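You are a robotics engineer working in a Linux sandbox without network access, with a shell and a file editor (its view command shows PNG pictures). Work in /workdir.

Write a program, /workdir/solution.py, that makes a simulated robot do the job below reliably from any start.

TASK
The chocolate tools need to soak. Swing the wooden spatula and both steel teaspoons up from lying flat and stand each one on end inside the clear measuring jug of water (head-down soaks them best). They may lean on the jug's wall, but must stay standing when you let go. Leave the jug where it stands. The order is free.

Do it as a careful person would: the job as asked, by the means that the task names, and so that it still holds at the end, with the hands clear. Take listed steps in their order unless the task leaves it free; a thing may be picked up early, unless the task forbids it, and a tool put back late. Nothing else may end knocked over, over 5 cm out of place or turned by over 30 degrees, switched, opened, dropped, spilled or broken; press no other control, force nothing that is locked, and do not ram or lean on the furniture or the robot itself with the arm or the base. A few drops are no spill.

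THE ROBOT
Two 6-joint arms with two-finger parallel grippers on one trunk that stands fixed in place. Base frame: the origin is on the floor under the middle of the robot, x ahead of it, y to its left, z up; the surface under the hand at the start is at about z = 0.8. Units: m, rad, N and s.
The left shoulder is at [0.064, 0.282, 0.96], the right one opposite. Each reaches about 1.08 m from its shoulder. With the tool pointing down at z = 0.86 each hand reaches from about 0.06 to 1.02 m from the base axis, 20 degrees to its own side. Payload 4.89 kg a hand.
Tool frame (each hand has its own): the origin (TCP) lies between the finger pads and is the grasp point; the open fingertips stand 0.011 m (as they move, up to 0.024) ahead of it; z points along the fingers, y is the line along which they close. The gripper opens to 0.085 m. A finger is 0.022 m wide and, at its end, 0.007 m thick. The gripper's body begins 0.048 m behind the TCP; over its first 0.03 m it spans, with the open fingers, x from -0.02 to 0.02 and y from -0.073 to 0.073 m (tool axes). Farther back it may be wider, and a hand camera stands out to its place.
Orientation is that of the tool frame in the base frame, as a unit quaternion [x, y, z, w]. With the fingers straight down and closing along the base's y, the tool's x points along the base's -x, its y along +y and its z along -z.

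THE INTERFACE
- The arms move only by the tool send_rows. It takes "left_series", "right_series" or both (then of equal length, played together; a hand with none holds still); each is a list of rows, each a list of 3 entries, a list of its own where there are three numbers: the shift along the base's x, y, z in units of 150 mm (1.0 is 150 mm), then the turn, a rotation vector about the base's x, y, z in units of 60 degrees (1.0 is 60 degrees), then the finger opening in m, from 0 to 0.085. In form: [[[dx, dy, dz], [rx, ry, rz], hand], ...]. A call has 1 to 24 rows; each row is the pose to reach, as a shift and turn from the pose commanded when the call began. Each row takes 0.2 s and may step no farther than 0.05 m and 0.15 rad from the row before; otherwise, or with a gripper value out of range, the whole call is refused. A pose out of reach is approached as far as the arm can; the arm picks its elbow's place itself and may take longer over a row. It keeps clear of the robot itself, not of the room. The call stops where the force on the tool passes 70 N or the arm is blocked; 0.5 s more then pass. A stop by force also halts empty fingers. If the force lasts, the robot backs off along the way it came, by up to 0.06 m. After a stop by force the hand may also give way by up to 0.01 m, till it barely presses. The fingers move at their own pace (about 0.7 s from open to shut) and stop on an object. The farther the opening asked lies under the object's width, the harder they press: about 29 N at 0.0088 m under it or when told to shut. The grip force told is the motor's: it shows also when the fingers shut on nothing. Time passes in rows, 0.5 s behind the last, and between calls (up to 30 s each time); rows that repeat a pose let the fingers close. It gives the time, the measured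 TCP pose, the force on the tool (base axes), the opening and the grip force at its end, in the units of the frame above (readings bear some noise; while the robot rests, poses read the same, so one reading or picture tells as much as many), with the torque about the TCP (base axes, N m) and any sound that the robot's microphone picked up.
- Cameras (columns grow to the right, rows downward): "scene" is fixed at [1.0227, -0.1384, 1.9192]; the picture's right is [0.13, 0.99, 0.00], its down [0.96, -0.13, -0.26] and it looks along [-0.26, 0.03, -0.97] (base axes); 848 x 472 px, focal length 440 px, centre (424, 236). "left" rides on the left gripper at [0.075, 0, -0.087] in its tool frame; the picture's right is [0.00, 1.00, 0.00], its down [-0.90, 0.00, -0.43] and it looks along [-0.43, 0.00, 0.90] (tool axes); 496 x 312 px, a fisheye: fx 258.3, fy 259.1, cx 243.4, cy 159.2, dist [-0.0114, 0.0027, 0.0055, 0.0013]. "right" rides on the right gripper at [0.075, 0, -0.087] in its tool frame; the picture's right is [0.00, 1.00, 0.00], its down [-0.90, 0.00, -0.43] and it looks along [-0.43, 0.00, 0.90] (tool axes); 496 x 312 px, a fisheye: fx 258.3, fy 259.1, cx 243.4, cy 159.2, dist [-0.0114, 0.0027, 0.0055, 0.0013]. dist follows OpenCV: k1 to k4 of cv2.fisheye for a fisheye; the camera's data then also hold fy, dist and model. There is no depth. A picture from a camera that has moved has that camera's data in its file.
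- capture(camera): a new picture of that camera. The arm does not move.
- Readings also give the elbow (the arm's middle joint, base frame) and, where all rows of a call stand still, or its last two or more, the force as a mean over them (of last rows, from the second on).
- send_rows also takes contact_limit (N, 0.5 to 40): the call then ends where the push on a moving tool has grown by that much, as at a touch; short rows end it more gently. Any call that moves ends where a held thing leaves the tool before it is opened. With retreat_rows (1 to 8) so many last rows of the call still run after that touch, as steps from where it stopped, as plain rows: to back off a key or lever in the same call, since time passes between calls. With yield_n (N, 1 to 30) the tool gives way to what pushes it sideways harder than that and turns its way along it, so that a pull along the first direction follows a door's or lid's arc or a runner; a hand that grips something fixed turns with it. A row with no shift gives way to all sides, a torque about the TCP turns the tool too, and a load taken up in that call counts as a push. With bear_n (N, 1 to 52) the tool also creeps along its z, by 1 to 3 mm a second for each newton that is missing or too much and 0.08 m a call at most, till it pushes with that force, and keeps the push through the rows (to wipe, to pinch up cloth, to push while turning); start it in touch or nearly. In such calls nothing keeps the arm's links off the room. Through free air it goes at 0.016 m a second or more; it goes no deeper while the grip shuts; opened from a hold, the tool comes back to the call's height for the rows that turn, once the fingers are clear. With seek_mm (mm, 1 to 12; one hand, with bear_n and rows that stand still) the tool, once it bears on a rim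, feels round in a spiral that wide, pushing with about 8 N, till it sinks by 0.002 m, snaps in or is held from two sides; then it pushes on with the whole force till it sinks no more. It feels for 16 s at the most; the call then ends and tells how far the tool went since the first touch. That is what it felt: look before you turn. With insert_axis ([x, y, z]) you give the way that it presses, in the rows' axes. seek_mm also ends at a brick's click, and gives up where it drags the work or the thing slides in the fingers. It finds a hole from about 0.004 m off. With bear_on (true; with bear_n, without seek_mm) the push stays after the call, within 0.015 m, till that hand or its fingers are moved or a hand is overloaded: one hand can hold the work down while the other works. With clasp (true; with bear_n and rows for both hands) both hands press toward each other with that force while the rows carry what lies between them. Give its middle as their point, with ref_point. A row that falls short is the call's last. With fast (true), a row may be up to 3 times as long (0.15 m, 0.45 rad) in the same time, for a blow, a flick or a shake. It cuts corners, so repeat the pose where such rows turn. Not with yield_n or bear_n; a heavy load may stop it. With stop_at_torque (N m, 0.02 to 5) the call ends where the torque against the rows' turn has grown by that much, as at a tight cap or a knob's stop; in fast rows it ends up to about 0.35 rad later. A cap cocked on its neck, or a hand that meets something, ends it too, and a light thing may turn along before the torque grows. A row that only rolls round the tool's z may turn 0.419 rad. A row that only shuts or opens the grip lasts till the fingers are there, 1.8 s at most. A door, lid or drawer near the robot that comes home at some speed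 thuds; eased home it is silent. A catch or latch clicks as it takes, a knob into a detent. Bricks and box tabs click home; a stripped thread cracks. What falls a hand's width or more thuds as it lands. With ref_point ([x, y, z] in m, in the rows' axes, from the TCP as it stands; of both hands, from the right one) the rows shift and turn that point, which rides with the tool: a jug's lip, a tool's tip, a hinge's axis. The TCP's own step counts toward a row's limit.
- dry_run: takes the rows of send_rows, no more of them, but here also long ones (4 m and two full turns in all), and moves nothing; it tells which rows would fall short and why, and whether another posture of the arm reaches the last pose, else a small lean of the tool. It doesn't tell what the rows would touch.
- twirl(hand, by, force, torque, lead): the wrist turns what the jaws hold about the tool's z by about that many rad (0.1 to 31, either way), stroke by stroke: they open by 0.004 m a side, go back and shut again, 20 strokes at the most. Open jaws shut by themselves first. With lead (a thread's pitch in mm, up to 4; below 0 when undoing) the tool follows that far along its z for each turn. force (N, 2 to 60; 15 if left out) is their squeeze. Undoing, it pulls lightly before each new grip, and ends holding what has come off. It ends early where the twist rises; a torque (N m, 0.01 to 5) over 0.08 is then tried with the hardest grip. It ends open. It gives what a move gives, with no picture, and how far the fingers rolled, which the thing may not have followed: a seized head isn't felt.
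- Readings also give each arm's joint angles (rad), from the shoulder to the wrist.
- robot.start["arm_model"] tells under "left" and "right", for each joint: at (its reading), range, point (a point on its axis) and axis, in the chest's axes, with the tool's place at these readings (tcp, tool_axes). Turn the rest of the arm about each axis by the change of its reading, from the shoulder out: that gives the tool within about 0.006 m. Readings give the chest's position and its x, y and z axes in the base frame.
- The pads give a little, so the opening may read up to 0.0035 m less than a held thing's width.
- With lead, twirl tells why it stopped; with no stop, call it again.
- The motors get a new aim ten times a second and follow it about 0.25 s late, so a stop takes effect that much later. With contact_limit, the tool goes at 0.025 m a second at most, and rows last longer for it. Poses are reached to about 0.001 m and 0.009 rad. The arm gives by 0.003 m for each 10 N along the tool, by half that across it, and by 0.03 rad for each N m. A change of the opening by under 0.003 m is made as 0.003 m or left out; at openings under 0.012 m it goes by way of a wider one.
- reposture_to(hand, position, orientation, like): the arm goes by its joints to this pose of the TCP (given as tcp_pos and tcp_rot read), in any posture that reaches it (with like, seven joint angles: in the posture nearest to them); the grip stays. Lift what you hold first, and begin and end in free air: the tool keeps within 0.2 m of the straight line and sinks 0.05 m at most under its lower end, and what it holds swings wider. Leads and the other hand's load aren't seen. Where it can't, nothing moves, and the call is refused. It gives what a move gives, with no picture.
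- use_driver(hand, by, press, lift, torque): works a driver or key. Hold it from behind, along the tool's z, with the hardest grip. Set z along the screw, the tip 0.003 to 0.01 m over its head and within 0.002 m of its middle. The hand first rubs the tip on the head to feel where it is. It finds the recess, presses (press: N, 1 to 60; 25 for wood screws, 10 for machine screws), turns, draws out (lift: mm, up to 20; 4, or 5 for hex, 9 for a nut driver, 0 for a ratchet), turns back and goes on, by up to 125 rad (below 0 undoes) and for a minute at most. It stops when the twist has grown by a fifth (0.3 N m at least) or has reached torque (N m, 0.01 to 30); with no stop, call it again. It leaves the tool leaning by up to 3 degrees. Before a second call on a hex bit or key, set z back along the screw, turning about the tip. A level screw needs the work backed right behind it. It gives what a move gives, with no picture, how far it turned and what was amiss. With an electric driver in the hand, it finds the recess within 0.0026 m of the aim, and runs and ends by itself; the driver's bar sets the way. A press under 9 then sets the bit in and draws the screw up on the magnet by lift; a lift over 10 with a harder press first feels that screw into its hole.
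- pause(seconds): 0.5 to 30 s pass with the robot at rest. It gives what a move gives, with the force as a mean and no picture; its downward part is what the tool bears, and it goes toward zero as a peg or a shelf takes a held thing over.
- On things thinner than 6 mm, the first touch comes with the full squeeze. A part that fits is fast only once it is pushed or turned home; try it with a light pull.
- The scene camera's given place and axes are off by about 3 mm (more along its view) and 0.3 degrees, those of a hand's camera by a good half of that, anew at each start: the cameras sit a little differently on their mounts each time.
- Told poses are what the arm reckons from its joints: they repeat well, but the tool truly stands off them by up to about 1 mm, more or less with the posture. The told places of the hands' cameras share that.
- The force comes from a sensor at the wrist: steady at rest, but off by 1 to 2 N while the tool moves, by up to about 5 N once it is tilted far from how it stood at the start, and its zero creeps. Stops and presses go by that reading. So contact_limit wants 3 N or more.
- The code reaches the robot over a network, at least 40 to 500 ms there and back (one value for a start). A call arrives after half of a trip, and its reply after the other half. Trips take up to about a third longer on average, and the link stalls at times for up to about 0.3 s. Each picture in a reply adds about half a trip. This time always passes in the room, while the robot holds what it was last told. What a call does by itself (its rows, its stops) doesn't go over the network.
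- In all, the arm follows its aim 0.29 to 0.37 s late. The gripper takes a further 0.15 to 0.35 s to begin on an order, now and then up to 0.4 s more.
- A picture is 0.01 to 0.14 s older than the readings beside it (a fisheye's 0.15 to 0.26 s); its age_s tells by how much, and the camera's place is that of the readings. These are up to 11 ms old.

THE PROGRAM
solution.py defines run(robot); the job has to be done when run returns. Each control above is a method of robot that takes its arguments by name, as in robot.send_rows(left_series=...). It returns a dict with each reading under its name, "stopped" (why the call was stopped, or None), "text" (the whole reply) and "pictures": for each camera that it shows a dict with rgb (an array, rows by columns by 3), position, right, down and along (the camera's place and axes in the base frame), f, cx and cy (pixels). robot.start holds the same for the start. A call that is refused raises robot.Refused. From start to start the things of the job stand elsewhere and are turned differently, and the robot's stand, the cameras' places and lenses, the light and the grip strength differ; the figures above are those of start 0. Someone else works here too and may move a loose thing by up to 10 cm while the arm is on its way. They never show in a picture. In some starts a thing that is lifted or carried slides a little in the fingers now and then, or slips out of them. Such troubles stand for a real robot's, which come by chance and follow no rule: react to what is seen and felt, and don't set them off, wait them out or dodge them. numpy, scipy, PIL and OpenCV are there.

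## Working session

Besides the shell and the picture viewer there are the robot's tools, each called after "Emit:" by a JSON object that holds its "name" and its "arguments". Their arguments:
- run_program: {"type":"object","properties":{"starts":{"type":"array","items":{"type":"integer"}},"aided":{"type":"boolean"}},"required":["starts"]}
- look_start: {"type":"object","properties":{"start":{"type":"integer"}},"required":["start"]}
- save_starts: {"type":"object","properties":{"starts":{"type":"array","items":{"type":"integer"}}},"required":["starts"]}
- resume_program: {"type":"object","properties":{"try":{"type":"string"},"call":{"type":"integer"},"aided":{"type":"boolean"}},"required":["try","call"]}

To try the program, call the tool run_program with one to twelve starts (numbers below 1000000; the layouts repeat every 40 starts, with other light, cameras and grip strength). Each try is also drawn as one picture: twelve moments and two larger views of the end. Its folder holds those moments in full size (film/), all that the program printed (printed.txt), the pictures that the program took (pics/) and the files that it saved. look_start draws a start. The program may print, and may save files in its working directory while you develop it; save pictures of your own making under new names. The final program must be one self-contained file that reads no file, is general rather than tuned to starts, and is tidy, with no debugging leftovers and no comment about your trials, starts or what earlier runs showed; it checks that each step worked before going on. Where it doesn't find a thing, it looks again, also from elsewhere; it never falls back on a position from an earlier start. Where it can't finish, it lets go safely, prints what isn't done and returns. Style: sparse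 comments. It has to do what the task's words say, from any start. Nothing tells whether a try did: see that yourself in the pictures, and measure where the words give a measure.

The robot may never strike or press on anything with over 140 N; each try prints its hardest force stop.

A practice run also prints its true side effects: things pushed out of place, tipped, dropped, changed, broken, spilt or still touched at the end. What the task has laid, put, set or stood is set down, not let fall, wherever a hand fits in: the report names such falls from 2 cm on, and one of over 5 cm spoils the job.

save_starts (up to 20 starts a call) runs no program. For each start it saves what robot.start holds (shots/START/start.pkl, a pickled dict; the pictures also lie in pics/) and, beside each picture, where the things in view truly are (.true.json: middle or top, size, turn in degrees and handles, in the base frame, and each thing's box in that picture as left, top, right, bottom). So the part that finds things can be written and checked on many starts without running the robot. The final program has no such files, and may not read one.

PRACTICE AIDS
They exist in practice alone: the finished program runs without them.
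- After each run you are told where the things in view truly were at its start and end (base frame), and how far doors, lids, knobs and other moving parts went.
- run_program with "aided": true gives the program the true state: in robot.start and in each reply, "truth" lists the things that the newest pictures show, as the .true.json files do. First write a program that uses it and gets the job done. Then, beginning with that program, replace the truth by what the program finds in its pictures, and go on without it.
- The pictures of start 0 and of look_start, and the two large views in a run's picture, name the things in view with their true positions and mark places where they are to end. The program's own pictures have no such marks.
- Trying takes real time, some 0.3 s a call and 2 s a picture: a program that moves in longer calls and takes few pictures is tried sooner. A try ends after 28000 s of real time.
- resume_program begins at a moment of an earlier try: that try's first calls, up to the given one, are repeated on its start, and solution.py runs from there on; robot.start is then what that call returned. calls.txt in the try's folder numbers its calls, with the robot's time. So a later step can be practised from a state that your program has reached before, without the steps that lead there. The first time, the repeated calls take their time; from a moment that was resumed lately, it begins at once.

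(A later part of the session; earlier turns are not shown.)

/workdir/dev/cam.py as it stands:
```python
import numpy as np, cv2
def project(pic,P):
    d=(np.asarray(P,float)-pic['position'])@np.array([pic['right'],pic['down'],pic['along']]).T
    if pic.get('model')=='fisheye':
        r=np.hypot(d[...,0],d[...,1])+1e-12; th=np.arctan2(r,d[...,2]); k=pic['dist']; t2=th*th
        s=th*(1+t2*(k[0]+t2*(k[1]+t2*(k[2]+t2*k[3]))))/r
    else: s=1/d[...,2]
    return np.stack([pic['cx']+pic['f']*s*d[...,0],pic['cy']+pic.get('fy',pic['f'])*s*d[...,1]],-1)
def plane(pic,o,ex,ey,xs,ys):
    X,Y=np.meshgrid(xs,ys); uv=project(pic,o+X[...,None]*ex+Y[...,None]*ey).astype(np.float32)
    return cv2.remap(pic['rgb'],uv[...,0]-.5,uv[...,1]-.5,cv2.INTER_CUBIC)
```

```bash
cd /workdir/dev && cat src/c_arm.py src/d_plan.py
```

```text
# ---------------------------------------------------------------- the arms

UPPER_ARM, FOREARM, WRIST_OFFSET, WRIST_LINK, TOOL_LENGTH = 0.425, 0.392, 0.134, 0.1, 0.2422
PAD_HALF = 0.011
WIDE = 0.085
CAMERA_PLACE, CAMERA_PITCH = np.array([0.075, 0, -0.087]), 0.445


class Interrupted(Exception):
    """A step did not go as planned."""


def dot(a, b):
    return (a * b).sum(-1)


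def tool_axes(yaw, tilt):
    """Fingers down with the camera toward yaw, then leaning toward yaw by tilt."""
    yaw, tilt = np.broadcast_arrays(yaw, tilt)
    sin, cos = np.sin(tilt)[..., None], np.cos(tilt)[..., None]
    x, z = cos * heading(yaw) + sin * UP, sin * heading(yaw) - cos * UP
    return np.stack([x, np.cross(z, x), z], -1)


def fingertip(opening):
    """How far the fingertips stand ahead of the TCP."""
    return np.sqrt(0.0575 ** 2 - (opening / 2 - 0.0057) ** 2) - 0.033


@cache
def hand_points(opening, step):
    """Points along the outer edges of the fingers, their links and the camera, in tool axes."""
    gap, tip = opening / 2, fingertip(opening)
    edges = [[(x, gap + 0.0075, tip), (x, gap + 0.012, tip - 0.008), (x, gap + 0.013, tip - 0.037)]
             for x in (-PAD_HALF, PAD_HALF)]
    edges += [[(x, gap + 0.028, tip - 0.044), (x, 0.063 + gap / 4, -0.068), (x, 0.042, -0.095)]
              for x in (-0.0135, 0.0135)]
    edges += [[(x, gap + 0.012, tip - 0.04), (x, 0.02, -0.08)] for x in (-0.0195, 0.0195)]
    edges += [[(-0.056, 0.018, -0.083), (-0.056, 0.018, -0.12)],
              [(0.062, 0.016, -0.095), (0.087, 0.016, -0.082), (0.103, 0.016, -0.105)]]
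    points = np.vstack([np.linspace(a, b, int(np.linalg.norm(np.subtract(a, b)) / step) + 2)
                        for edge in edges for a, b in zip(edge, edge[1:])])
    points = np.unique(points.round(5), axis=0)
    return np.vstack([points, points * [1, -1, 1]])


class Arm:
    LINK_RADIUS = 0.048

    def __init__(self, robot, side, readings):
        self.robot, self.side, self.readings = robot, side, readings
        model = robot.start["arm_model"][side]
        self.sign = 1 if side == "left" else -1
        self.base = np.add(robot.start["chest position"], model["point"][0])
        self.limits = np.delete(model["range"], 2, axis=0)
        self.opening = WIDE
        self.home = self.solve(self.base + 0.46 * heading(self.sign * 0.4) + 0.22 * UP,
                               tool_axes(np.pi + self.sign * 0.7, 0.0))

    @property
    def position(self):
        return np.array(self.readings[self.side + "_tcp_pos"])

    @property
    def axes(self):
        return Rotation.from_quat(self.readings[self.side + "_tcp_rot"]).as_matrix()

    @property
    def gap(self):
        return self.readings[self.side + "_finger_gap"]

    @property
    def holds(self):
        return self.opening == 0 and self.gap > 0.001

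    @property
    def joints(self):
        joints = self.solve(self.position, self.axes)
        return joints if np.isfinite(joints).all() else np.delete(self.readings[self.side + "_joint angles"], 2)

    def solve(self, position, axes):
        """Joint angles in the elbow-up posture; NaN out of reach."""
        x, z = axes[..., 0], axes[..., 2]
        wrist = position - TOOL_LENGTH * z - self.base
        with np.errstate(invalid="ignore", divide="ignore"):
            pan = (np.arctan2(wrist[..., 1], wrist[..., 0])
                   + self.sign * np.arcsin(WRIST_OFFSET / np.hypot(wrist[..., 0], wrist[..., 1])))
            out, across = heading(pan), heading(pan + np.pi / 2)
            link = np.cross(z, across)
            link = link / np.linalg.norm(link, axis=-1, keepdims=True)
            far, high = dot(wrist - WRIST_LINK * link, out), (wrist - WRIST_LINK * link)[..., 2]
            elbow = np.arccos((far ** 2 + high ** 2 - UPPER_ARM ** 2 - FOREARM ** 2) / (2 * UPPER_ARM * FOREARM))
            shoulder = np.arctan2(far, high) - np.arctan2(FOREARM * np.sin(elbow), UPPER_ARM + FOREARM * np.cos(elbow))
            return np.stack([-self.sign * pan, shoulder, elbow,
                             shoulder + elbow + np.arctan2(link[..., 2], dot(link, out)),
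                             np.arccos(-self.sign * dot(z, across)),
                             self.sign * np.arctan2(dot(np.cross(link, x), z), -dot(link, x))], -1)

    def posture(self, joints):
        """The TCP's position and axes, and points along the links from the elbow to the palm."""
        pan, shoulder, elbow, pitch, yaw, roll = np.moveaxis(joints[..., None], -2, 0)
        out, across = heading(-self.sign * pan[..., 0]), heading(np.pi / 2 - self.sign * pan[..., 0])
        bend = self.base + UPPER_ARM * (np.sin(shoulder) * out + np.cos(shoulder) * UP)
        first = bend + FOREARM * (np.sin(shoulder + elbow) * out + np.cos(shoulder + elbow) * UP)
        second = first - self.sign * WRIST_OFFSET * across
        link = np.cos(pitch - shoulder - elbow) * out + np.sin(pitch - shoulder - elbow) * UP
        third = second + WRIST_LINK * link
        z = np.sin(yaw) * np.cross(across, link) - self.sign * np.cos(yaw) * across
        x = self.sign * np.sin(roll) * np.cross(z, link) - np.cos(roll) * link
        stretches = ((bend, first, 15), (first + self.sign * 0.015 * across, second, 6),
                     (second - 0.02 * link, third, 5), (third - 0.02 * z, third + 0.125 * z, 6))
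        links = np.concatenate([np.linspace(a, b, n, axis=-2) for a, b, n in stretches], -2)
        return third + TOOL_LENGTH * z, np.stack([x, np.cross(z, x), z], -1), links

    def balls(self):
        """Centres and radii of balls that cover the arm as it stands."""
        gap, tip = self.gap / 2, fingertip(min(self.gap, WIDE))
        finger = np.vstack([np.linspace([0, gap + 0.005, tip - 0.005, 0.013], [0, gap + 0.007, tip - 0.035, 0.014], 7),
                            np.linspace([0, gap + 0.013, tip - 0.043, 0.018], [0, 0.04 + gap / 4, -0.07, 0.018], 6)])
        hand = np.vstack([finger, finger * [1, -1, 1, 1], [0, 0, -0.08, 0.045], [0.08, 0, -0.1, 0.035]])
        links = self.posture(self.joints)[2]
        return (np.vstack([carried(self.position, self.axes, hand[:, :3]), links]),
                np.concatenate([hand[:, 3], np.full(len(links), 0.06)]))

    def strain(self, joints):
        """A cost that grows toward joint limits and singular postures; infinite past them."""
        room = np.minimum(joints - self.limits[:, 0], self.limits[:, 1] - joints).min(-1)
        elbow, wrist = joints[..., 2], np.sin(joints[..., 4])
        fits = (room > 0.03) & (elbow > 0.16) & (elbow < 2.4) & (wrist > 0.3) & (joints[..., 3] > 0.6)
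        cost = (2 * np.maximum(0, 0.15 - room) + 2 * np.maximum(0, 0.55 - elbow) + np.maximum(0, 0.6 - wrist))
        return np.where(fits, cost, np.inf)

    def send(self, positions, axes, opening=None, **options):
        """Play poses as rows; gives the reason of a stop, or None."""
        self.opening = self.opening if opening is None else opening
        for first in range(0, len(positions), 20):
            shifts = (np.array(positions[first:first + 20]) - self.position) / 0.15
            turns = Rotation.from_matrix(np.array(axes[first:first + 20]) @ self.axes.T).as_rotvec() / (np.pi / 3)
            rows = [[shift.tolist(), turn.tolist(), float(self.opening)] for shift, turn in zip(shifts, turns)]
            self.readings.update(self.robot.send_rows(**{self.side + "_series": rows}, **options))
            if self.readings["stopped"]:
                return self.readings["stopped"]
        return None

    def arrive(self, stop, position):
        if stop or np.linalg.norm(self.position - position) > 0.01:
            raise Interrupted(f"the {self.side} hand did not arrive ({stop or 'out of reach'})")

    def line(self, position, axes=None, opening=None, step=0.03, **options):
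        start, turned = self.position, self.axes
        turn = np.zeros(3) if axes is None else Rotation.from_matrix(axes @ turned.T).as_rotvec()
        count = int(max(np.linalg.norm(position - start) / step, np.linalg.norm(turn) / 0.1)) + 1
        shares = np.arange(1, count + 1)[:, None] / count
        return self.send(start + shares * (position - start), Rotation.from_rotvec(shares * turn).as_matrix() @ turned,
                         opening, **options)

    def move(self, position, axes=None, opening=None, step=0.03):
        self.arrive(self.line(position, axes, opening, step), position)

    def feel(self, position, axes=None, force=4):
        """Move slowly toward a pose; gives whether something was touched on the way."""
        stop = self.line(position, axes, step=0.02, contact_limit=force)
        if stop and "force on the tool changed" not in stop:
            raise Interrupted(f"the {self.side} hand was stopped ({stop})")
        return bool(stop)

    def grip(self, opening):
        self.send([self.position], [self.axes], opening)

    def pinch(self):
        """Shut the fingers, drawing back as their tips move out."""
        while self.opening > 0.036:
            opening = self.opening - 0.008
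            self.move(self.position - (fingertip(opening) - fingertip(self.opening)) * self.axes[:, 2], opening=opening)
        self.grip(0.0)

    def follow(self, path, opening=None):
        """Go along a dense path of joint angles, easing in and out."""
        positions, axes, _ = self.posture(path)
        turns = Rotation.from_matrix(axes[1:] @ np.swapaxes(axes[:-1], 1, 2)).magnitude()
        way = np.cumsum([0, *np.maximum(np.linalg.norm(np.diff(positions, axis=0), axis=1) / 0.04, turns / 0.115)])
        paces = np.ones(int(way[-1]) + 2)
        paces[[0, -1]] = 0.5
        marks = np.cumsum(paces) * way[-1] / paces.sum()
        positions, axes, _ = self.posture(np.column_stack([np.interp(marks, way, joint) for joint in path.T]))
        self.arrive(self.send(positions, axes, opening), positions[-1])



# ---------------------------------------------------------------- planning

CLUTTER_TOP = TABLE + 0.065
ABOVE_JUG = (JUG_RIM - JUG_FLOOR + 0.03) * UP


@dataclass
class Grip:
    """The TCP's pose in the frame of a lying tool, with the lowest fingertip edge on the table at a station."""
    shape: Shape
    station: float
    tilt: float
    reverse: bool = False
    cost: float = 0.0

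    def __post_init__(self):
        self.axes = tool_axes(np.pi * self.reverse, self.tilt)
        self.edge = np.array([-PAD_HALF * np.sign(self.tilt), 0, fingertip(0.01)])
        self.position = np.array([self.station, 0, 0]) - self.axes @ self.edge

    def held(self):
        return (self.shape.points - self.position) @ self.axes

    def pose(self, position, axes, skew=0.0):
        """The TCP's pose for a pose of the tool, turned by skew about the pinch."""
        turned = axes @ level_axes(skew) @ self.axes
        return position + self.station * axes[..., 0] - turned @ self.edge, turned

    def hover(self, axes):
        """The shift from the pinch to a place from which the hand's camera sees the tool."""
        height = 0.1 if self.shape is SPOON else 0.14
        camera = self.position + self.axes @ CAMERA_PLACE + height * UP
        ahead = camera[0] * (1 if self.reverse else -1)
        near, far = camera[2] * np.tan(self.tilt - CAMERA_PITCH + np.array([-0.22, 0.22]))
        return height * UP + (ahead - np.clip(ahead, near, far)) * np.cross(UP, axes[..., 1])

    def opening(self, skew):
        """The opening that lets both fingers pass the tool."""
        position, axes = self.pose(np.zeros(3), np.eye(3), skew)
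        x, y, z = ((self.shape.points - position) @ axes).T
        between = (np.abs(x) < PAD_HALF + 0.006) & (z < self.edge[2] + 0.006) & (z > -0.03)
        return max(0.03, round(2 * np.abs(y[between]).max() + 0.016, 3))


@cache
def final_grips(shape):
    """Grips from which a tool can be stood in the jug: the hand leans toward the head."""
    if shape is SPOON:
        return [Grip(shape, -0.033, np.radians(tilt)) for tilt in (51, 56)]
    return [Grip(shape, -0.035, np.radians(tilt), cost=(50 - tilt) / 60) for tilt in (30, 40, 50)]


@cache
def moving_grips(shape):
    """Grips for laying a tool down elsewhere, the cheapest near its balance point."""
    stations = (0.003, -0.012, -0.03, -0.042, -0.054) if shape is SPOON else (0.03, -0.02, -0.08)
    grips = []
    for station, tilt, reverse in product(stations, (-40, -32, -25, -15, 0, 15, 25, 32, 40, 48, 56), (False, True)):
        head_side = (tilt > 0) != reverse
        if shape is SPOON and station > 0 and (tilt == 0 or head_side and abs(tilt) < 35):
            station -= 0.006
        flimsy = 50 * max(0, -0.03 - station) if shape is SPOON else 0
        cost = abs(tilt) / 150 + 6 * abs(station - stations[0]) + flimsy
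        grips.append(Grip(shape, station, np.radians(tilt), reverse, cost))
    return grips


@dataclass
class Pick:
    arm: Arm
    grip: Grip
    skew: float
    cost: float

    def pose(self, tool):
        return self.grip.pose(tool.position, level_axes(tool.yaw), self.skew)


@dataclass
class Stand:
    """A pose of the TCP that stands the held tool on the jug's floor, leaning toward a side."""
    shape: Shape
    side: float
    position: np.ndarray
    axes: np.ndarray
    cost: float


def box_distance(*gaps):
    """Distance from a box, given the gaps along its axes; negative inside."""
    return np.sqrt(sum(np.maximum(gap, 0) ** 2 for gap in gaps)) + np.minimum(np.max(gaps, 0), 0)


class Room:
    """What the arms have to keep clear of, and the choices that follow from it."""

    def __init__(self, view, jug, tools, standing):
        self.view, self.jug, self.standing = view, jug, standing
        self.front = view.front_edge(jug.position[0])
        known = view.places[..., 0] < self.front + 0.01
        for level in (0, 0.07, 0.145):
            known |= np.linalg.norm(view.places[..., :2] - view.on_table(jug.position + level * UP), axis=-1) < 0.075
        flat = np.zeros_like(known)
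        for tool in tools:
            x, y, _ = np.moveaxis((view.places - tool.position) @ level_axes(tool.yaw), -1, 0)
            flat |= (np.abs(x) < tool.shape.end + 0.015) & (np.abs(y) < tool.shape.width(x) + 0.016)
        specks = view.clutter() & ~known & ~flat
        cores = self.way_to(~ndimage.binary_fill_holes(self.way_to(specks) < 0.011)) > 0.026
        self.to_solid = np.minimum(self.way_to(cores) - 0.018, self.way_to(~view.seen & ~known) + 0.01)
        self.to_speck = self.way_to(specks)
        self.to_anything = np.minimum(self.to_solid, self.way_to(specks | flat))

    def way_to(self, mask):
        return ndimage.distance_transform_edt(~mask) * self.view.cell

    def lookup(self, values, points):
        cells = np.nan_to_num((points[..., :2] - self.view.low) / self.view.cell).round().astype(int)
        return values[np.clip(cells[..., 0], 0, len(values) - 1), np.clip(cells[..., 1], 0, values.shape[1] - 1)]

    def jug_distance(self, points, hollow=False):
        """Distance from the jug and from a spatula that stands in it."""
        x, y, z = np.moveaxis((points - self.jug.position) @ level_axes(self.jug.yaw), -1, 0)
        z = z + TABLE
        out = np.hypot(x, y) - np.interp(z, [TABLE, JUG_RIM], [BASE_RADIUS, RIM_RADIUS])
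        parts = [box_distance(np.abs(out + 0.001) - 0.0015 if hollow else out, z - JUG_RIM),
                 box_distance(np.abs(x - 0.08) - 0.022, np.abs(y) - 0.013, z - JUG_RIM + 0.005),
                 box_distance(np.abs(x + 0.066) - 0.007, np.abs(y) - 0.02, np.abs(z - JUG_RIM + 0.015) - 0.015)]
        for other in self.standing:
            if other.shape is SPATULA:
                handle = (0.053 + 0.25 * (z - JUG_RIM))[..., None] * heading(other.side - self.jug.yaw)
                thickness = 0.008 + 0.2 * np.maximum(z - JUG_RIM, 0)
                parts.append(box_distance(np.hypot(x - handle[..., 0], y - handle[..., 1]) - thickness, z - TABLE - 0.305))
        return np.min(parts, 0)

    def clearance(self, arm, joints, hand, hollow=False):
        """Least distance of the links and of the hand's points from the jug, and the undersides of both."""
        position, axes, links = arm.posture(joints)
        points = carried(position, axes, hand)
        return (self.jug_distance(links).min(-1) - arm.LINK_RADIUS, self.jug_distance(points, hollow).min(-1),
                links - arm.LINK_RADIUS * UP, points)

    def risk(self, points, radius):
        """The cost of bringing these points down over clutter."""
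        solid = np.clip(1 + (radius - self.lookup(self.to_solid, points)) / 0.012, 0, 1)
        speck = np.clip(1 + (radius - self.lookup(self.to_speck, points)) / 0.012, 0, 1)
        depth = CLUTTER_TOP - points[..., 2]
        return (2.0 * solid * np.clip(depth / 0.03, 0, 1) + 0.3 * speck * np.clip(depth / 0.02 - 2, 0, 1)).max(-1)

    def reach_down(self, arm, grip, position, yaw, skew=0.0):
        """The cost of bringing the hand straight down onto a tool at each of these poses."""
        tcp, axes = grip.pose(position, level_axes(yaw), skew)
        joints = arm.solve(np.array([tcp, tcp + 0.04 * UP, tcp + grip.hover(axes)]), axes[None])
        cost = arm.strain(joints).max(0) + grip.cost + 1.2 * skew ** 2 + 0.2 * abs(skew)
        fits = np.isfinite(cost)
        if not fits.any():
            return cost
        hand = hand_points(grip.opening(skew), 0.02)
        if (hand @ grip.axes[2] + grip.position[2])[hand[:, 2] < -0.03].min() < 0.012:
            return cost + np.inf
        to_links, to_hand, (links, _), (points, _) = self.clearance(arm, joints[::2, fits], hand)
        gap = np.minimum(to_links, to_hand).min(0)
        over_table = np.where(links[..., 0] > self.front - 0.04, links[..., 2], np.inf).min(1) - TABLE
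        risk = np.maximum(self.risk(links, 0.035), self.risk(points, 0.0))
        cost[fits] += np.where((gap > 0.006) & (over_table > 0.015), 25 * np.maximum(0, 0.03 - gap) + risk, np.inf)
        return cost

    def picks(self, arm, tool, grips, skews):
        """For each grip that can be had, its best pick; the cheapest first."""
        found = []
        for grip in grips:
            best = Pick(arm, grip, 0.0, np.inf)
            for skew in np.radians(sorted(skews, key=abs)):
                if grip.cost + 1.2 * skew ** 2 < best.cost and grip.opening(skew) < 0.075:
                    cost = self.reach_down(arm, grip, tool.position[None], np.array([tool.yaw]), skew)[0]
                    best = min(best, Pick(arm, grip, skew, cost), key=lambda pick: pick.cost)
            found.append(best)
        return sorted((pick for pick in found if np.isfinite(pick.cost)), key=lambda pick: pick.cost)

    def stand(self, arm, grip, blocked=()):
        """The best way to stand a held tool in the jug with its head near the wall, or None."""
        shape = grip.shape
        feet, leans, rolls = ((0.021, 0.024), (4, 6), (0,)) if shape is SPOON else ((0.02,), (9,), (0, 180))
        side, foot, lean, roll = grid(np.radians(range(0, 360, 10)), feet, np.radians(leans), np.radians(rolls)).T
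        turn = Rotation.from_euler("ZYX", np.column_stack([side + np.pi, np.pi / 2 - lean, roll])).as_matrix()
        origin = self.jug.position + foot[:, None] * heading(side) + (JUG_FLOOR - TABLE) * UP - turn @ shape.tip
        position, axes = origin + turn @ grip.position, turn @ grip.axes
        joints = arm.solve(np.array([position, position + ABOVE_JUG]), axes[None])
        cost = arm.strain(joints).max(0) + 30 * (max(feet) - foot) + 0.15 * (1 - np.sin(joints[0, :, 4]))
        for other in self.standing:
            cost += 2 * (np.abs(wrap(side - other.side)) - 2.1) ** 2
        for other in blocked:
            cost += 8 * np.maximum(0, 1 - np.abs(wrap(side - other.side)))
        fits = np.isfinite(cost)
        if not fits.any():
            return None
        to_links, to_hand, _, _ = self.clearance(arm, joints[0, fits], hand_points(0.016, 0.004), hollow=True)
        cost[fits] += np.where((to_links > 0.012) & (to_hand > 0.002), 100 * np.maximum(0, 0.009 - to_hand), np.inf)
        best = np.nan_to_num(cost, nan=np.inf).argmin()
        return Stand(shape, side[best], position[best], axes[best], cost[best]) if np.isfinite(cost[best]) else None

    def spots(self, shape, near):
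        """Poses on bare table, well behind its edge, with a cost for each."""
        x, y, yaw = grid(np.arange(0.08, 0.3, 0.035) + self.front, span(0.6, 0.04), np.radians(range(0, 360, 20))).T
        position = np.column_stack([x, y, np.full_like(x, TABLE)])
        points = carried(position, level_axes(yaw), shape.points)
        room = np.minimum(self.lookup(self.to_anything, points), self.jug_distance(points) - 0.04).min(1)
        inside = points[..., 0].min(1) - self.front
        cost = (15 * np.maximum(0, 0.04 - room) + 8 * np.maximum(0, 0.07 - inside)
                + 4 * np.maximum(0, x - self.front - 0.16) + 0.6 * np.linalg.norm(position - near, axis=1))
        keep = (room > 0.015) & (inside > 0.03)
        return position[keep], yaw[keep], cost[keep]

    def spot_for(self, arm, grip):
        """The nearest good place to lay the held tool down, or None."""
        position, yaw, cost = self.spots(grip.shape, arm.position)
        cost = cost + self.reach_down(arm, grip, position, yaw)
        return Lying(grip.shape, position[cost.argmin()], yaw[cost.argmin()]) if np.isfinite(cost).any() else None

    def plan(self, arms, tool, patience):
        """A pick and, unless it can go straight on to the jug, the pose at which to lay the tool down."""
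        stands = [(arm, grip, self.stand(arm, grip)) for arm, grip in product(arms, final_grips(tool.shape))]
        finals = [(arm, grip, stand.cost) for arm, grip, stand in stands if stand]
        if not finals:
            return None, None
        options = [(pick.cost + extra, pick, None) for arm, grip, extra in finals
                   for pick in self.picks(arm, tool, [grip], (-20, -10, 0, 10, 20))]
        if not options or min(option[0] for option in options) > min(final[2] for final in finals) + patience:
            options += self.relays(arms, tool, finals, patience - 0.5)
        return min(options, key=lambda option: option[0], default=(0, None, None))[1:]

    def relays(self, arms, tool, finals, fee):
        position, yaw, cost = self.spots(tool.shape, tool.position)
        cost = cost + fee + np.min([self.reach_down(arm, grip, position, yaw) + extra for arm, grip, extra in finals], 0)
        keep = np.argsort(cost)[:400]
        position, yaw, cost = position[keep], yaw[keep], cost[keep]
        options = []
        for arm in arms:
            for pick in self.picks(arm, tool, moving_grips(tool.shape), range(-50, 51, 10))[:8]:
                turn = np.abs(wrap(yaw - tool.yaw - pick.skew))
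                total = cost + pick.cost + 0.5 * self.reach_down(arm, pick.grip, position, yaw) + 0.03 * turn
                if np.isfinite(total).any():
                    options.append((total.min(), pick, Lying(tool.shape, position[total.argmin()], yaw[total.argmin()])))
        return options

    def route(self, arm, goal, hand):
        """A path of joint angles to the goal, arched as far as it takes to pass over everything."""
        start = arm.joints
        share = np.linspace(0, 1, 81)[:, None]
        routes = []
        for arch, ramp in product((0, 0.08, 0.16, 0.25, 0.4, 0.6), (0.35, 0.12)):
            rise = np.clip(np.minimum(share, 1 - share) / ramp, 0, 1)
            along = share if ramp > 0.2 else np.clip((share - 0.06) / 0.88, 0, 1)
            path = start + along * (goal - start) - arch * rise * (2 - rise) * [0, 1, 0, 1, 0, 0]
            to_links, to_hand, links, points = self.clearance(arm, path, hand)
            low = np.concatenate([links, points], 1)
            height = np.where(low[..., 0] > self.front - 0.05, low[..., 2], 2.0).min(1) - CLUTTER_TOP
            gaps = np.array([to_links, to_hand, height])
            at_ends = np.minimum(gaps[:, :1] + 0.15 * share.T, gaps[:, -1:] + 0.15 * (1 - share.T))
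            routes.append(((gaps - np.minimum(0.024, at_ends - 0.002)).min(), path))
            if routes[-1][0] >= 0:
                return path
        shortfall, path = max(routes, key=lambda route: route[0])
        if shortfall < -0.012:
            raise Interrupted(f"no clear way for the {arm.side} arm")
        return path
```

```bash
cd /workdir/dev && cat src/e_job.py src/z_debug.py; cat lib.py data.py sheet.py
```

```text
# ---------------------------------------------------------------- the job

LIKELY = {SPOON: 0.55, SPATULA: 0.43}
SURE = {SPOON: 0.48, SPATULA: 0.42}
JUG_SURE = 0.35
NOTHING = np.empty((0, 3))


def apart(a, b):
    return np.linalg.norm(a.position - b.position)


class Job:
    def __init__(self, robot):
        self.robot, self.readings = robot, dict(robot.start)
        self.arms = [Arm(robot, side, self.readings) for side in ("left", "right")]
        self.todo = [SPOON, SPOON, SPATULA]
        self.standing = []
        self.misses = []
        self.room = self.jug_in_scene = self.carrying = None

    def view(self, camera, low, high, cell):
        self.readings.update(self.robot.pause(seconds=0.5))
        picture = self.robot.capture(camera=camera)["pictures"][camera]
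        hidden = np.any([silhouette(picture, *arm.balls()) for arm in self.arms], 0)
        return TopView(picture, low, high, cell, hidden)

    def scene(self):
        return self.view("scene", (0.36, -0.7), (1.3, 0.75), 0.002)

    def close_view(self, arm, middle, half):
        return self.view(arm.side, middle - half, middle + half, 0.001)

    def go(self, arm, position, axes, held=NOTHING):
        for other in self.arms:
            if other is not arm:
                self.park(other)
        goal = arm.solve(position, axes)
        if not np.isfinite(goal).all():
            raise Interrupted(f"the {arm.side} hand cannot reach {position.round(2)}")
        opening = 0.0 if len(held) else WIDE
        arm.follow(self.room.route(arm, goal, np.vstack([hand_points(opening, 0.02), held])), opening)

    def park(self, arm):
        if np.abs(arm.joints - arm.home).max() > 0.1 and not arm.holds:
            arm.follow(self.room.route(arm, arm.home, hand_points(WIDE, 0.02)), WIDE)

    def survey(self):
        """Find the jug and the tools that still lie on the table."""
        view = self.scene()
        jug = view.find_jug()[0]
        tools = []
        for shape in dict.fromkeys(self.todo):
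            found = [tool for tool in view.find_tools(shape) if apart(tool, jug) > 0.06]
            for tool in found:
                tool.score -= 0.12 * sum(apart(tool, miss) < 0.03 for miss in self.misses)
            found.sort(key=lambda tool: -tool.score)
            tools += [tool for tool in found[:self.todo.count(shape)] if tool.score > LIKELY[shape]]
        if self.jug_in_scene and apart(jug, self.jug_in_scene) < 0.005:
            self.room = Room(view, self.room.jug, tools, self.standing)
            return tools
        votes = view.handle_votes(jug.position)
        jug.yaw = COMPASS[votes.argmax()]
        self.room, self.jug_in_scene = Room(view, jug, tools, self.standing), None
        arm = min(self.arms, key=lambda arm: np.linalg.norm(arm.base - jug.position))
        close = self.look_at_jug(arm, np.arctan2(*(arm.base - jug.position)[1::-1]))
        self.room.jug.yaw = COMPASS[(votes + close.handle_votes(self.room.jug.position)).argmax()]
        self.jug_in_scene = jug
        return tools

    def look_at_jug(self, arm, yaw, held=NOTHING):
        """Bring the jug's place up to date from a pose beside and above it; gives the view."""
        axes = tool_axes(yaw, -0.15)
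        height = max(0.3, 0.18 - (held @ axes[2]).min(initial=0))
        for _ in range(4):
            jug = self.room.jug
            beside = 0.08 * np.sign(dot(arm.position - jug.position, axes[:, 1])) * axes[:, 1] * bool(len(held))
            self.go(arm, jug.position + beside + 0.03 * heading(yaw) + height * UP, axes, held)
            view = self.close_view(arm, jug.position, 0.22)
            seen = view.find_jug()[0]
            sure = seen.score > JUG_SURE
            self.room.jug = Jug((seen if sure else self.scene().find_jug()[0]).position, jug.yaw)
            if sure and apart(seen, jug) < 0.03:
                return view
        raise Interrupted("the jug is not where it seemed")

    def look_at(self, arm, tool):
        found = self.close_view(arm, tool.position, tool.shape.end + 0.13).find_tools(tool.shape, 30)
        best = max(found, key=lambda seen: seen.score - 0.8 * apart(seen, tool))
        return best if best.score > SURE[tool.shape] else None

    def pick_up(self, tool, patience):
        """Pinch and lift a tool; gives the pick, and the spot to lay it on if it cannot go into the jug yet."""
        for _ in range(5):
            pick, spot = self.room.plan(self.arms, tool, patience)
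            if pick is None:
                self.misses.append(tool)
                raise Interrupted(f"the {tool.shape.name} is out of reach")
            position, axes = pick.pose(tool)
            self.go(pick.arm, position + pick.grip.hover(axes), axes)
            seen = self.look_at(pick.arm, tool)
            if seen and self.still_fits(pick, tool, seen):
                position, axes = pick.pose(seen)
                pick.arm.move(position + 0.04 * UP, axes, pick.grip.opening(pick.skew))
                tool, seen = seen, self.look_at(pick.arm, seen)
                if seen and self.still_fits(pick, tool, seen):
                    self.pinch(pick, seen)
                    return pick, spot
                pick.arm.move(position + pick.grip.hover(axes), axes, WIDE)
                seen = self.look_at(pick.arm, tool)
            if not seen:
                self.misses.append(tool)
                raise Interrupted(f"the {tool.shape.name} is not where it seemed")
            tool = seen
        raise Interrupted(f"no hold on the {tool.shape.name}")

    def still_fits(self, pick, planned, seen):
        cost = self.room.reach_down(pick.arm, pick.grip, seen.position[None], np.array([seen.yaw]), pick.skew)[0]
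        return apart(planned, seen) < 0.02 and abs(wrap(planned.yaw - seen.yaw)) < 0.15 and cost < pick.cost + 1

    def pinch(self, pick, tool):
        arm, grip = pick.arm, pick.grip
        position, axes = pick.pose(tool)
        touch = position + (fingertip(0.01) - fingertip(arm.opening)) * axes[:, 2]
        arm.move(touch + 0.025 * UP, axes)
        if not arm.feel(touch - 0.008 * UP) or arm.position[2] > touch[2] + 0.004:
            raise Interrupted(f"the fingers did not meet the table beside the {tool.shape.name}")
        arm.move(arm.position + 0.0005 * UP)
        arm.pinch()
        self.carrying = pick
        if not arm.holds:
            raise Interrupted(f"missed the {tool.shape.name}")
        arm.move(arm.position + 0.03 * UP, step=0.012)
        arm.move(position + 0.1 * UP, step=0.025)

    def lay_down(self, pick, spot):
        arm, grip = pick.arm, pick.grip
        position, axes = grip.pose(spot.position, level_axes(spot.yaw))
        self.go(arm, position + grip.hover(axes), axes, grip.held())
        arm.move(position + 0.035 * UP)
        arm.feel(position - 0.005 * UP)
        arm.move(arm.position + 0.001 * UP)
        arm.grip(0.034)
        arm.move(position + 0.04 * UP)

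    def put_in(self, pick):
        arm, grip = pick.arm, pick.grip
        blocked = []
        for _ in range(4):
            stand = self.room.stand(arm, grip, blocked)
            if stand:
                self.look_at_jug(arm, stand.side + np.pi * (stand.axes[:, 0] @ heading(stand.side) < 0), grip.held())
                stand = self.room.stand(arm, grip, blocked)
            if not stand:
                break
            self.go(arm, stand.position + ABOVE_JUG, stand.axes, grip.held())
            self.close_view(arm, self.room.jug.position, 0.02)
            touched = arm.feel(stand.position - 0.015 * UP)
            self.close_view(arm, self.room.jug.position, 0.02)
            if touched and arm.position[2] < stand.position[2] + 0.012:
                return self.let_go(arm, stand)
            blocked.append(stand)
            arm.move(stand.position + ABOVE_JUG, step=0.015)
        raise Interrupted(f"the {grip.shape.name} does not get down to the jug's floor")

    def let_go(self, arm, stand):
        arm.move(arm.position + 0.0005 * UP)
        if stand.shape is SPOON:
            arm.grip(0.016)
            arm.move(arm.position + 0.03 * (UP - stand.axes[:, 2]), step=0.012)
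            arm.move(arm.position + 0.06 * UP)
        else:
            arm.grip(0.045)
            away = -heading(stand.side) * np.sign(heading(stand.side) @ stand.axes[:, 2])
            arm.move(arm.position + 0.09 * away + 0.05 * UP, step=0.02)
        self.todo.remove(stand.shape)
        self.standing.append(stand)
        if stand.shape is SPOON:
            self.look_at_jug(arm, stand.side + np.pi)
        else:
            self.close_view(arm, self.room.jug.position, 0.02)

    def stand_next(self):
        tools = self.survey()
        tools = [tool for tool in tools if tool.shape is SPOON] or tools
        if not tools:
            raise Interrupted("no tool in sight")
        tool = max(tools, key=lambda tool: tool.score)
        for patience in (0.9, 2.0, 4.0):
            pick, spot = self.pick_up(tool, patience)
            if spot is None:
                return self.put_in(pick)
            self.lay_down(pick, spot)
            tool = spot

    def recover(self):
        for arm in self.arms:
            if arm.holds:
                self.lay_down(self.carrying, self.room.spot_for(arm, self.carrying.grip))
            elif arm.position[2] < JUG_RIM + 0.03:
                arm.grip(max(arm.opening, 0.016))
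                arm.line(arm.position + 0.08 * UP, step=0.02)

    def run(self):
        for _ in range(6):
            if self.todo:
                try:
                    self.stand_next()
                except (Interrupted, self.robot.Refused) as trouble:
                    print("Trying again:", trouble)
                    self.recover()
                for arm in self.arms:
                    self.park(arm)
        self.scene()
        print("Not done: " + ", ".join(shape.name for shape in self.todo) if self.todo else "All three stand in the jug.")


def run(robot):
    Job(robot).run()


import pickle as _pickle, sys as _sys, time as _time
_S = {"truth": {}, "n": 0, "t": 0}
_NAMES = {"teaspoon": "R", "stirring spoon": "L", "wooden spatula": "W", "measuring jug": "J"}


def _log(*a):
    with open("log.txt", "a") as f:
        _print("%6.1f" % _S["t"], *a, file=f)


def _note(r):
    _S["t"] = r.get("time", _S["t"])
    for t in r.get("truth") or []:
        k = _NAMES.get(t["name"])
        if k:
            _S["truth"][k] = t


def _stack():
    f, names = _sys._getframe(2), []
    while f:
        if isinstance(f.f_locals.get("self"), Job) and not f.f_code.co_name.startswith("<"):
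            names.append(f.f_code.co_name)
        f = f.f_back
    return "/".join(n for n in names[::-1] if n not in ("run", "stand_next", "wrapper", "view", "close_view"))


class _Robot:
    def __init__(self, robot):
        self._r, self.start, self.Refused = robot, robot.start, robot.Refused
        self._last = dict(robot.start)
        _note(robot.start)

    def send_rows(self, **k):
        side = "left" if "left_series" in k else "right"
        try:
            r = self._r.send_rows(**k)
        except self.Refused as e:
            _log("REFUSED", e)
            raise
        _note(r)
        self._last = r
        _log("  rows", _stack(), side[0], len(k[side + "_series"]), r[side + "_tcp_pos"], "gap", r[side + "_finger_gap"],
             "F", r[side + "_wrist_force"], (r["stopped"] or "")[:110], "SOUND " + str(r.get("sound")) if r.get("sound") else "")
        return r

    def capture(self, camera):
        r = self._r.capture(camera=camera)
        _note(r)
        _S["n"] += 1
        now = {_NAMES[t["name"]]: t for t in r.get("truth") or [] if t["name"] in _NAMES}
        _pickle.dump(dict(camera=camera, picture=r["pictures"][camera], readings={k: v for k, v in self._last.items() if k not in ("pictures", "truth")},
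                          truth=dict(_S["truth"]), now=now, tag=_stack(), extra=_S.get("extra"), start={k: self.start[k] for k in ("arm_model", "chest position")}),
                     open("c%03d.pkl" % _S["n"], "wb"))
        _log("PIC", _S["n"], camera, _stack(), " ".join("%s%s y%d t%d z%s" % (k, t["centre"], t["yaw"], t["tilt"], t["foot_top_z"]) for k, t in now.items()))
        return r

    def __getattr__(self, name):
        def call(**k):
            r = getattr(self._r, name)(**k)
            _note(r)
            if "time" in r:
                self._last = r
            return r
        return call


def _show(x):
    if isinstance(x, (list, tuple)):
        return "[" + ", ".join(_show(y) for y in x) + "]"
    if isinstance(x, (Lying, Jug)):
        return "%s(%.3f %.3f y%.0f s%.2f)" % (x.shape.name if isinstance(x, Lying) else "jug", *x.position[:2], np.degrees(x.yaw), x.score)
    if isinstance(x, Pick):
        _S["extra"] = (x.arm.side, x.grip.shape.name, x.grip.station, x.grip.tilt, x.grip.reverse)
        return "pick(%s u%.3f tilt%.0f rev%d skew%.0f c%.2f)" % (x.arm.side, x.grip.station, np.degrees(x.grip.tilt), x.grip.reverse, np.degrees(x.skew), x.cost)
    if isinstance(x, Stand):
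        return "stand(side%.0f %s z%s c%.2f)" % (np.degrees(x.side), x.position.round(4), x.axes[:, 2].round(2), x.cost)
    if isinstance(x, (float, np.floating)):
        return "%.3f" % x
    if isinstance(x, np.ndarray):
        return str(x.round(3).tolist())
    return type(x).__name__ if isinstance(x, (Grip, Arm)) else str(x)


def _trace(cls, name, cut=None):
    if not hasattr(cls, name):
        return
    plain = getattr(cls, name)

    def wrapper(self, *a, **k):
        t = _time.time()
        out = plain(self, *a, **k)
        if name != "stand" or _sys._getframe(1).f_code.co_name not in ("plan", "finals", "<listcomp>"):
            _log(name.upper(), _show(out[:cut] if cut else out), "%.1fs" % (_time.time() - t))
        return out
    setattr(cls, name, wrapper)


_trace(TopView, "find_tools", 4)
_trace(TopView, "find_jug", 2)
for _n in ("plan", "stand"):
    _trace(Room, _n)
for _n in ("survey", "look_in_hand", "look_in_jug"):
    _trace(Job, _n)
_print = print


def print(*a):
    _log("PRINT", *a)
    _print("%.0f" % _S["t"], *a)


def run(robot):
    Job(_Robot(robot)).run()
from data import *
import glob, types
for f in sorted(glob.glob('/workdir/dev/src/[a-y]_*.py')): exec(compile(open(f).read(),f,'exec'))
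def truth_things(T):
    t=T['measuring jug']; jug=Jug(np.array([*jug_axis(t),TABLE]),np.radians(t['yaw']))
    return jug,[Lying(SPOON if 'spoon' in n else SPATULA,np.array([*T[n]['centre'][:2],TABLE]),np.radians(T[n]['yaw'])) for n in ('teaspoon','stirring spoon','wooden spatula')]
def offline(i):
    st=load(i); rob=types.SimpleNamespace(start=st); rd=dict(st); arms=[Arm(rob,s,rd) for s in('left','right')]
    v=TopView(st['pictures']['scene'],(.36,-.7),(1.3,.75),.002); jug,tools=truth_things(truth(i))
    return arms,v,jug,tools
import pickle, json, numpy as np, os
IDS=sorted(int(x) for x in os.listdir('/workdir/shots'))
def load(i): return pickle.load(open(f'/workdir/shots/{i}/start.pkl','rb'))
def truth(i):
    d={}
    for c in('left','right','scene'):
        for t in json.load(open(f'/workdir/shots/{i}/pics/000_{c}.true.json'))['things']: d[t['name']]=t
    return d
def jug_axis(t):
    y=np.radians(t['yaw']); return np.array(t['centre'][:2])-.0143*np.array([np.cos(y),np.sin(y)])
import sys,pickle,numpy as np,cv2
from PIL import Image
from cam import project
run=sys.argv[1]; out=[]
import glob
run=glob.glob(f'/workdir/runs/{run}*')[0]
for n in sys.argv[2:]:
    d=pickle.load(open(f'{run}/c{int(n):03d}.pkl','rb')); im=d['picture']['rgb']
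    if d['camera']=='scene':
        p=d['picture']; c=np.array(d['truth']['J']['centre']) if 'J' in d['truth'] else np.array([.72,-.14,.87]); v=c-p['position']; z=v@p['along']
        u,w=int(p['cx']+p['f']*(v@p['right'])/z),int(p['cy']+p['f']*(v@p['down'])/z)
        im=cv2.resize(im[max(0,w-52):w+52,max(0,u-83):u+83],(496,312),interpolation=cv2.INTER_CUBIC)
    im=im.copy(); cv2.putText(im,f"{n} {d['tag']}",(4,14),0,.45,(255,0,0),1); out.append(im)
while len(out)%3: out.append(out[0]*0)
Image.fromarray(np.vstack([np.hstack(out[i:i+3]) for i in range(0,len(out),3)])).save('z.png')
```

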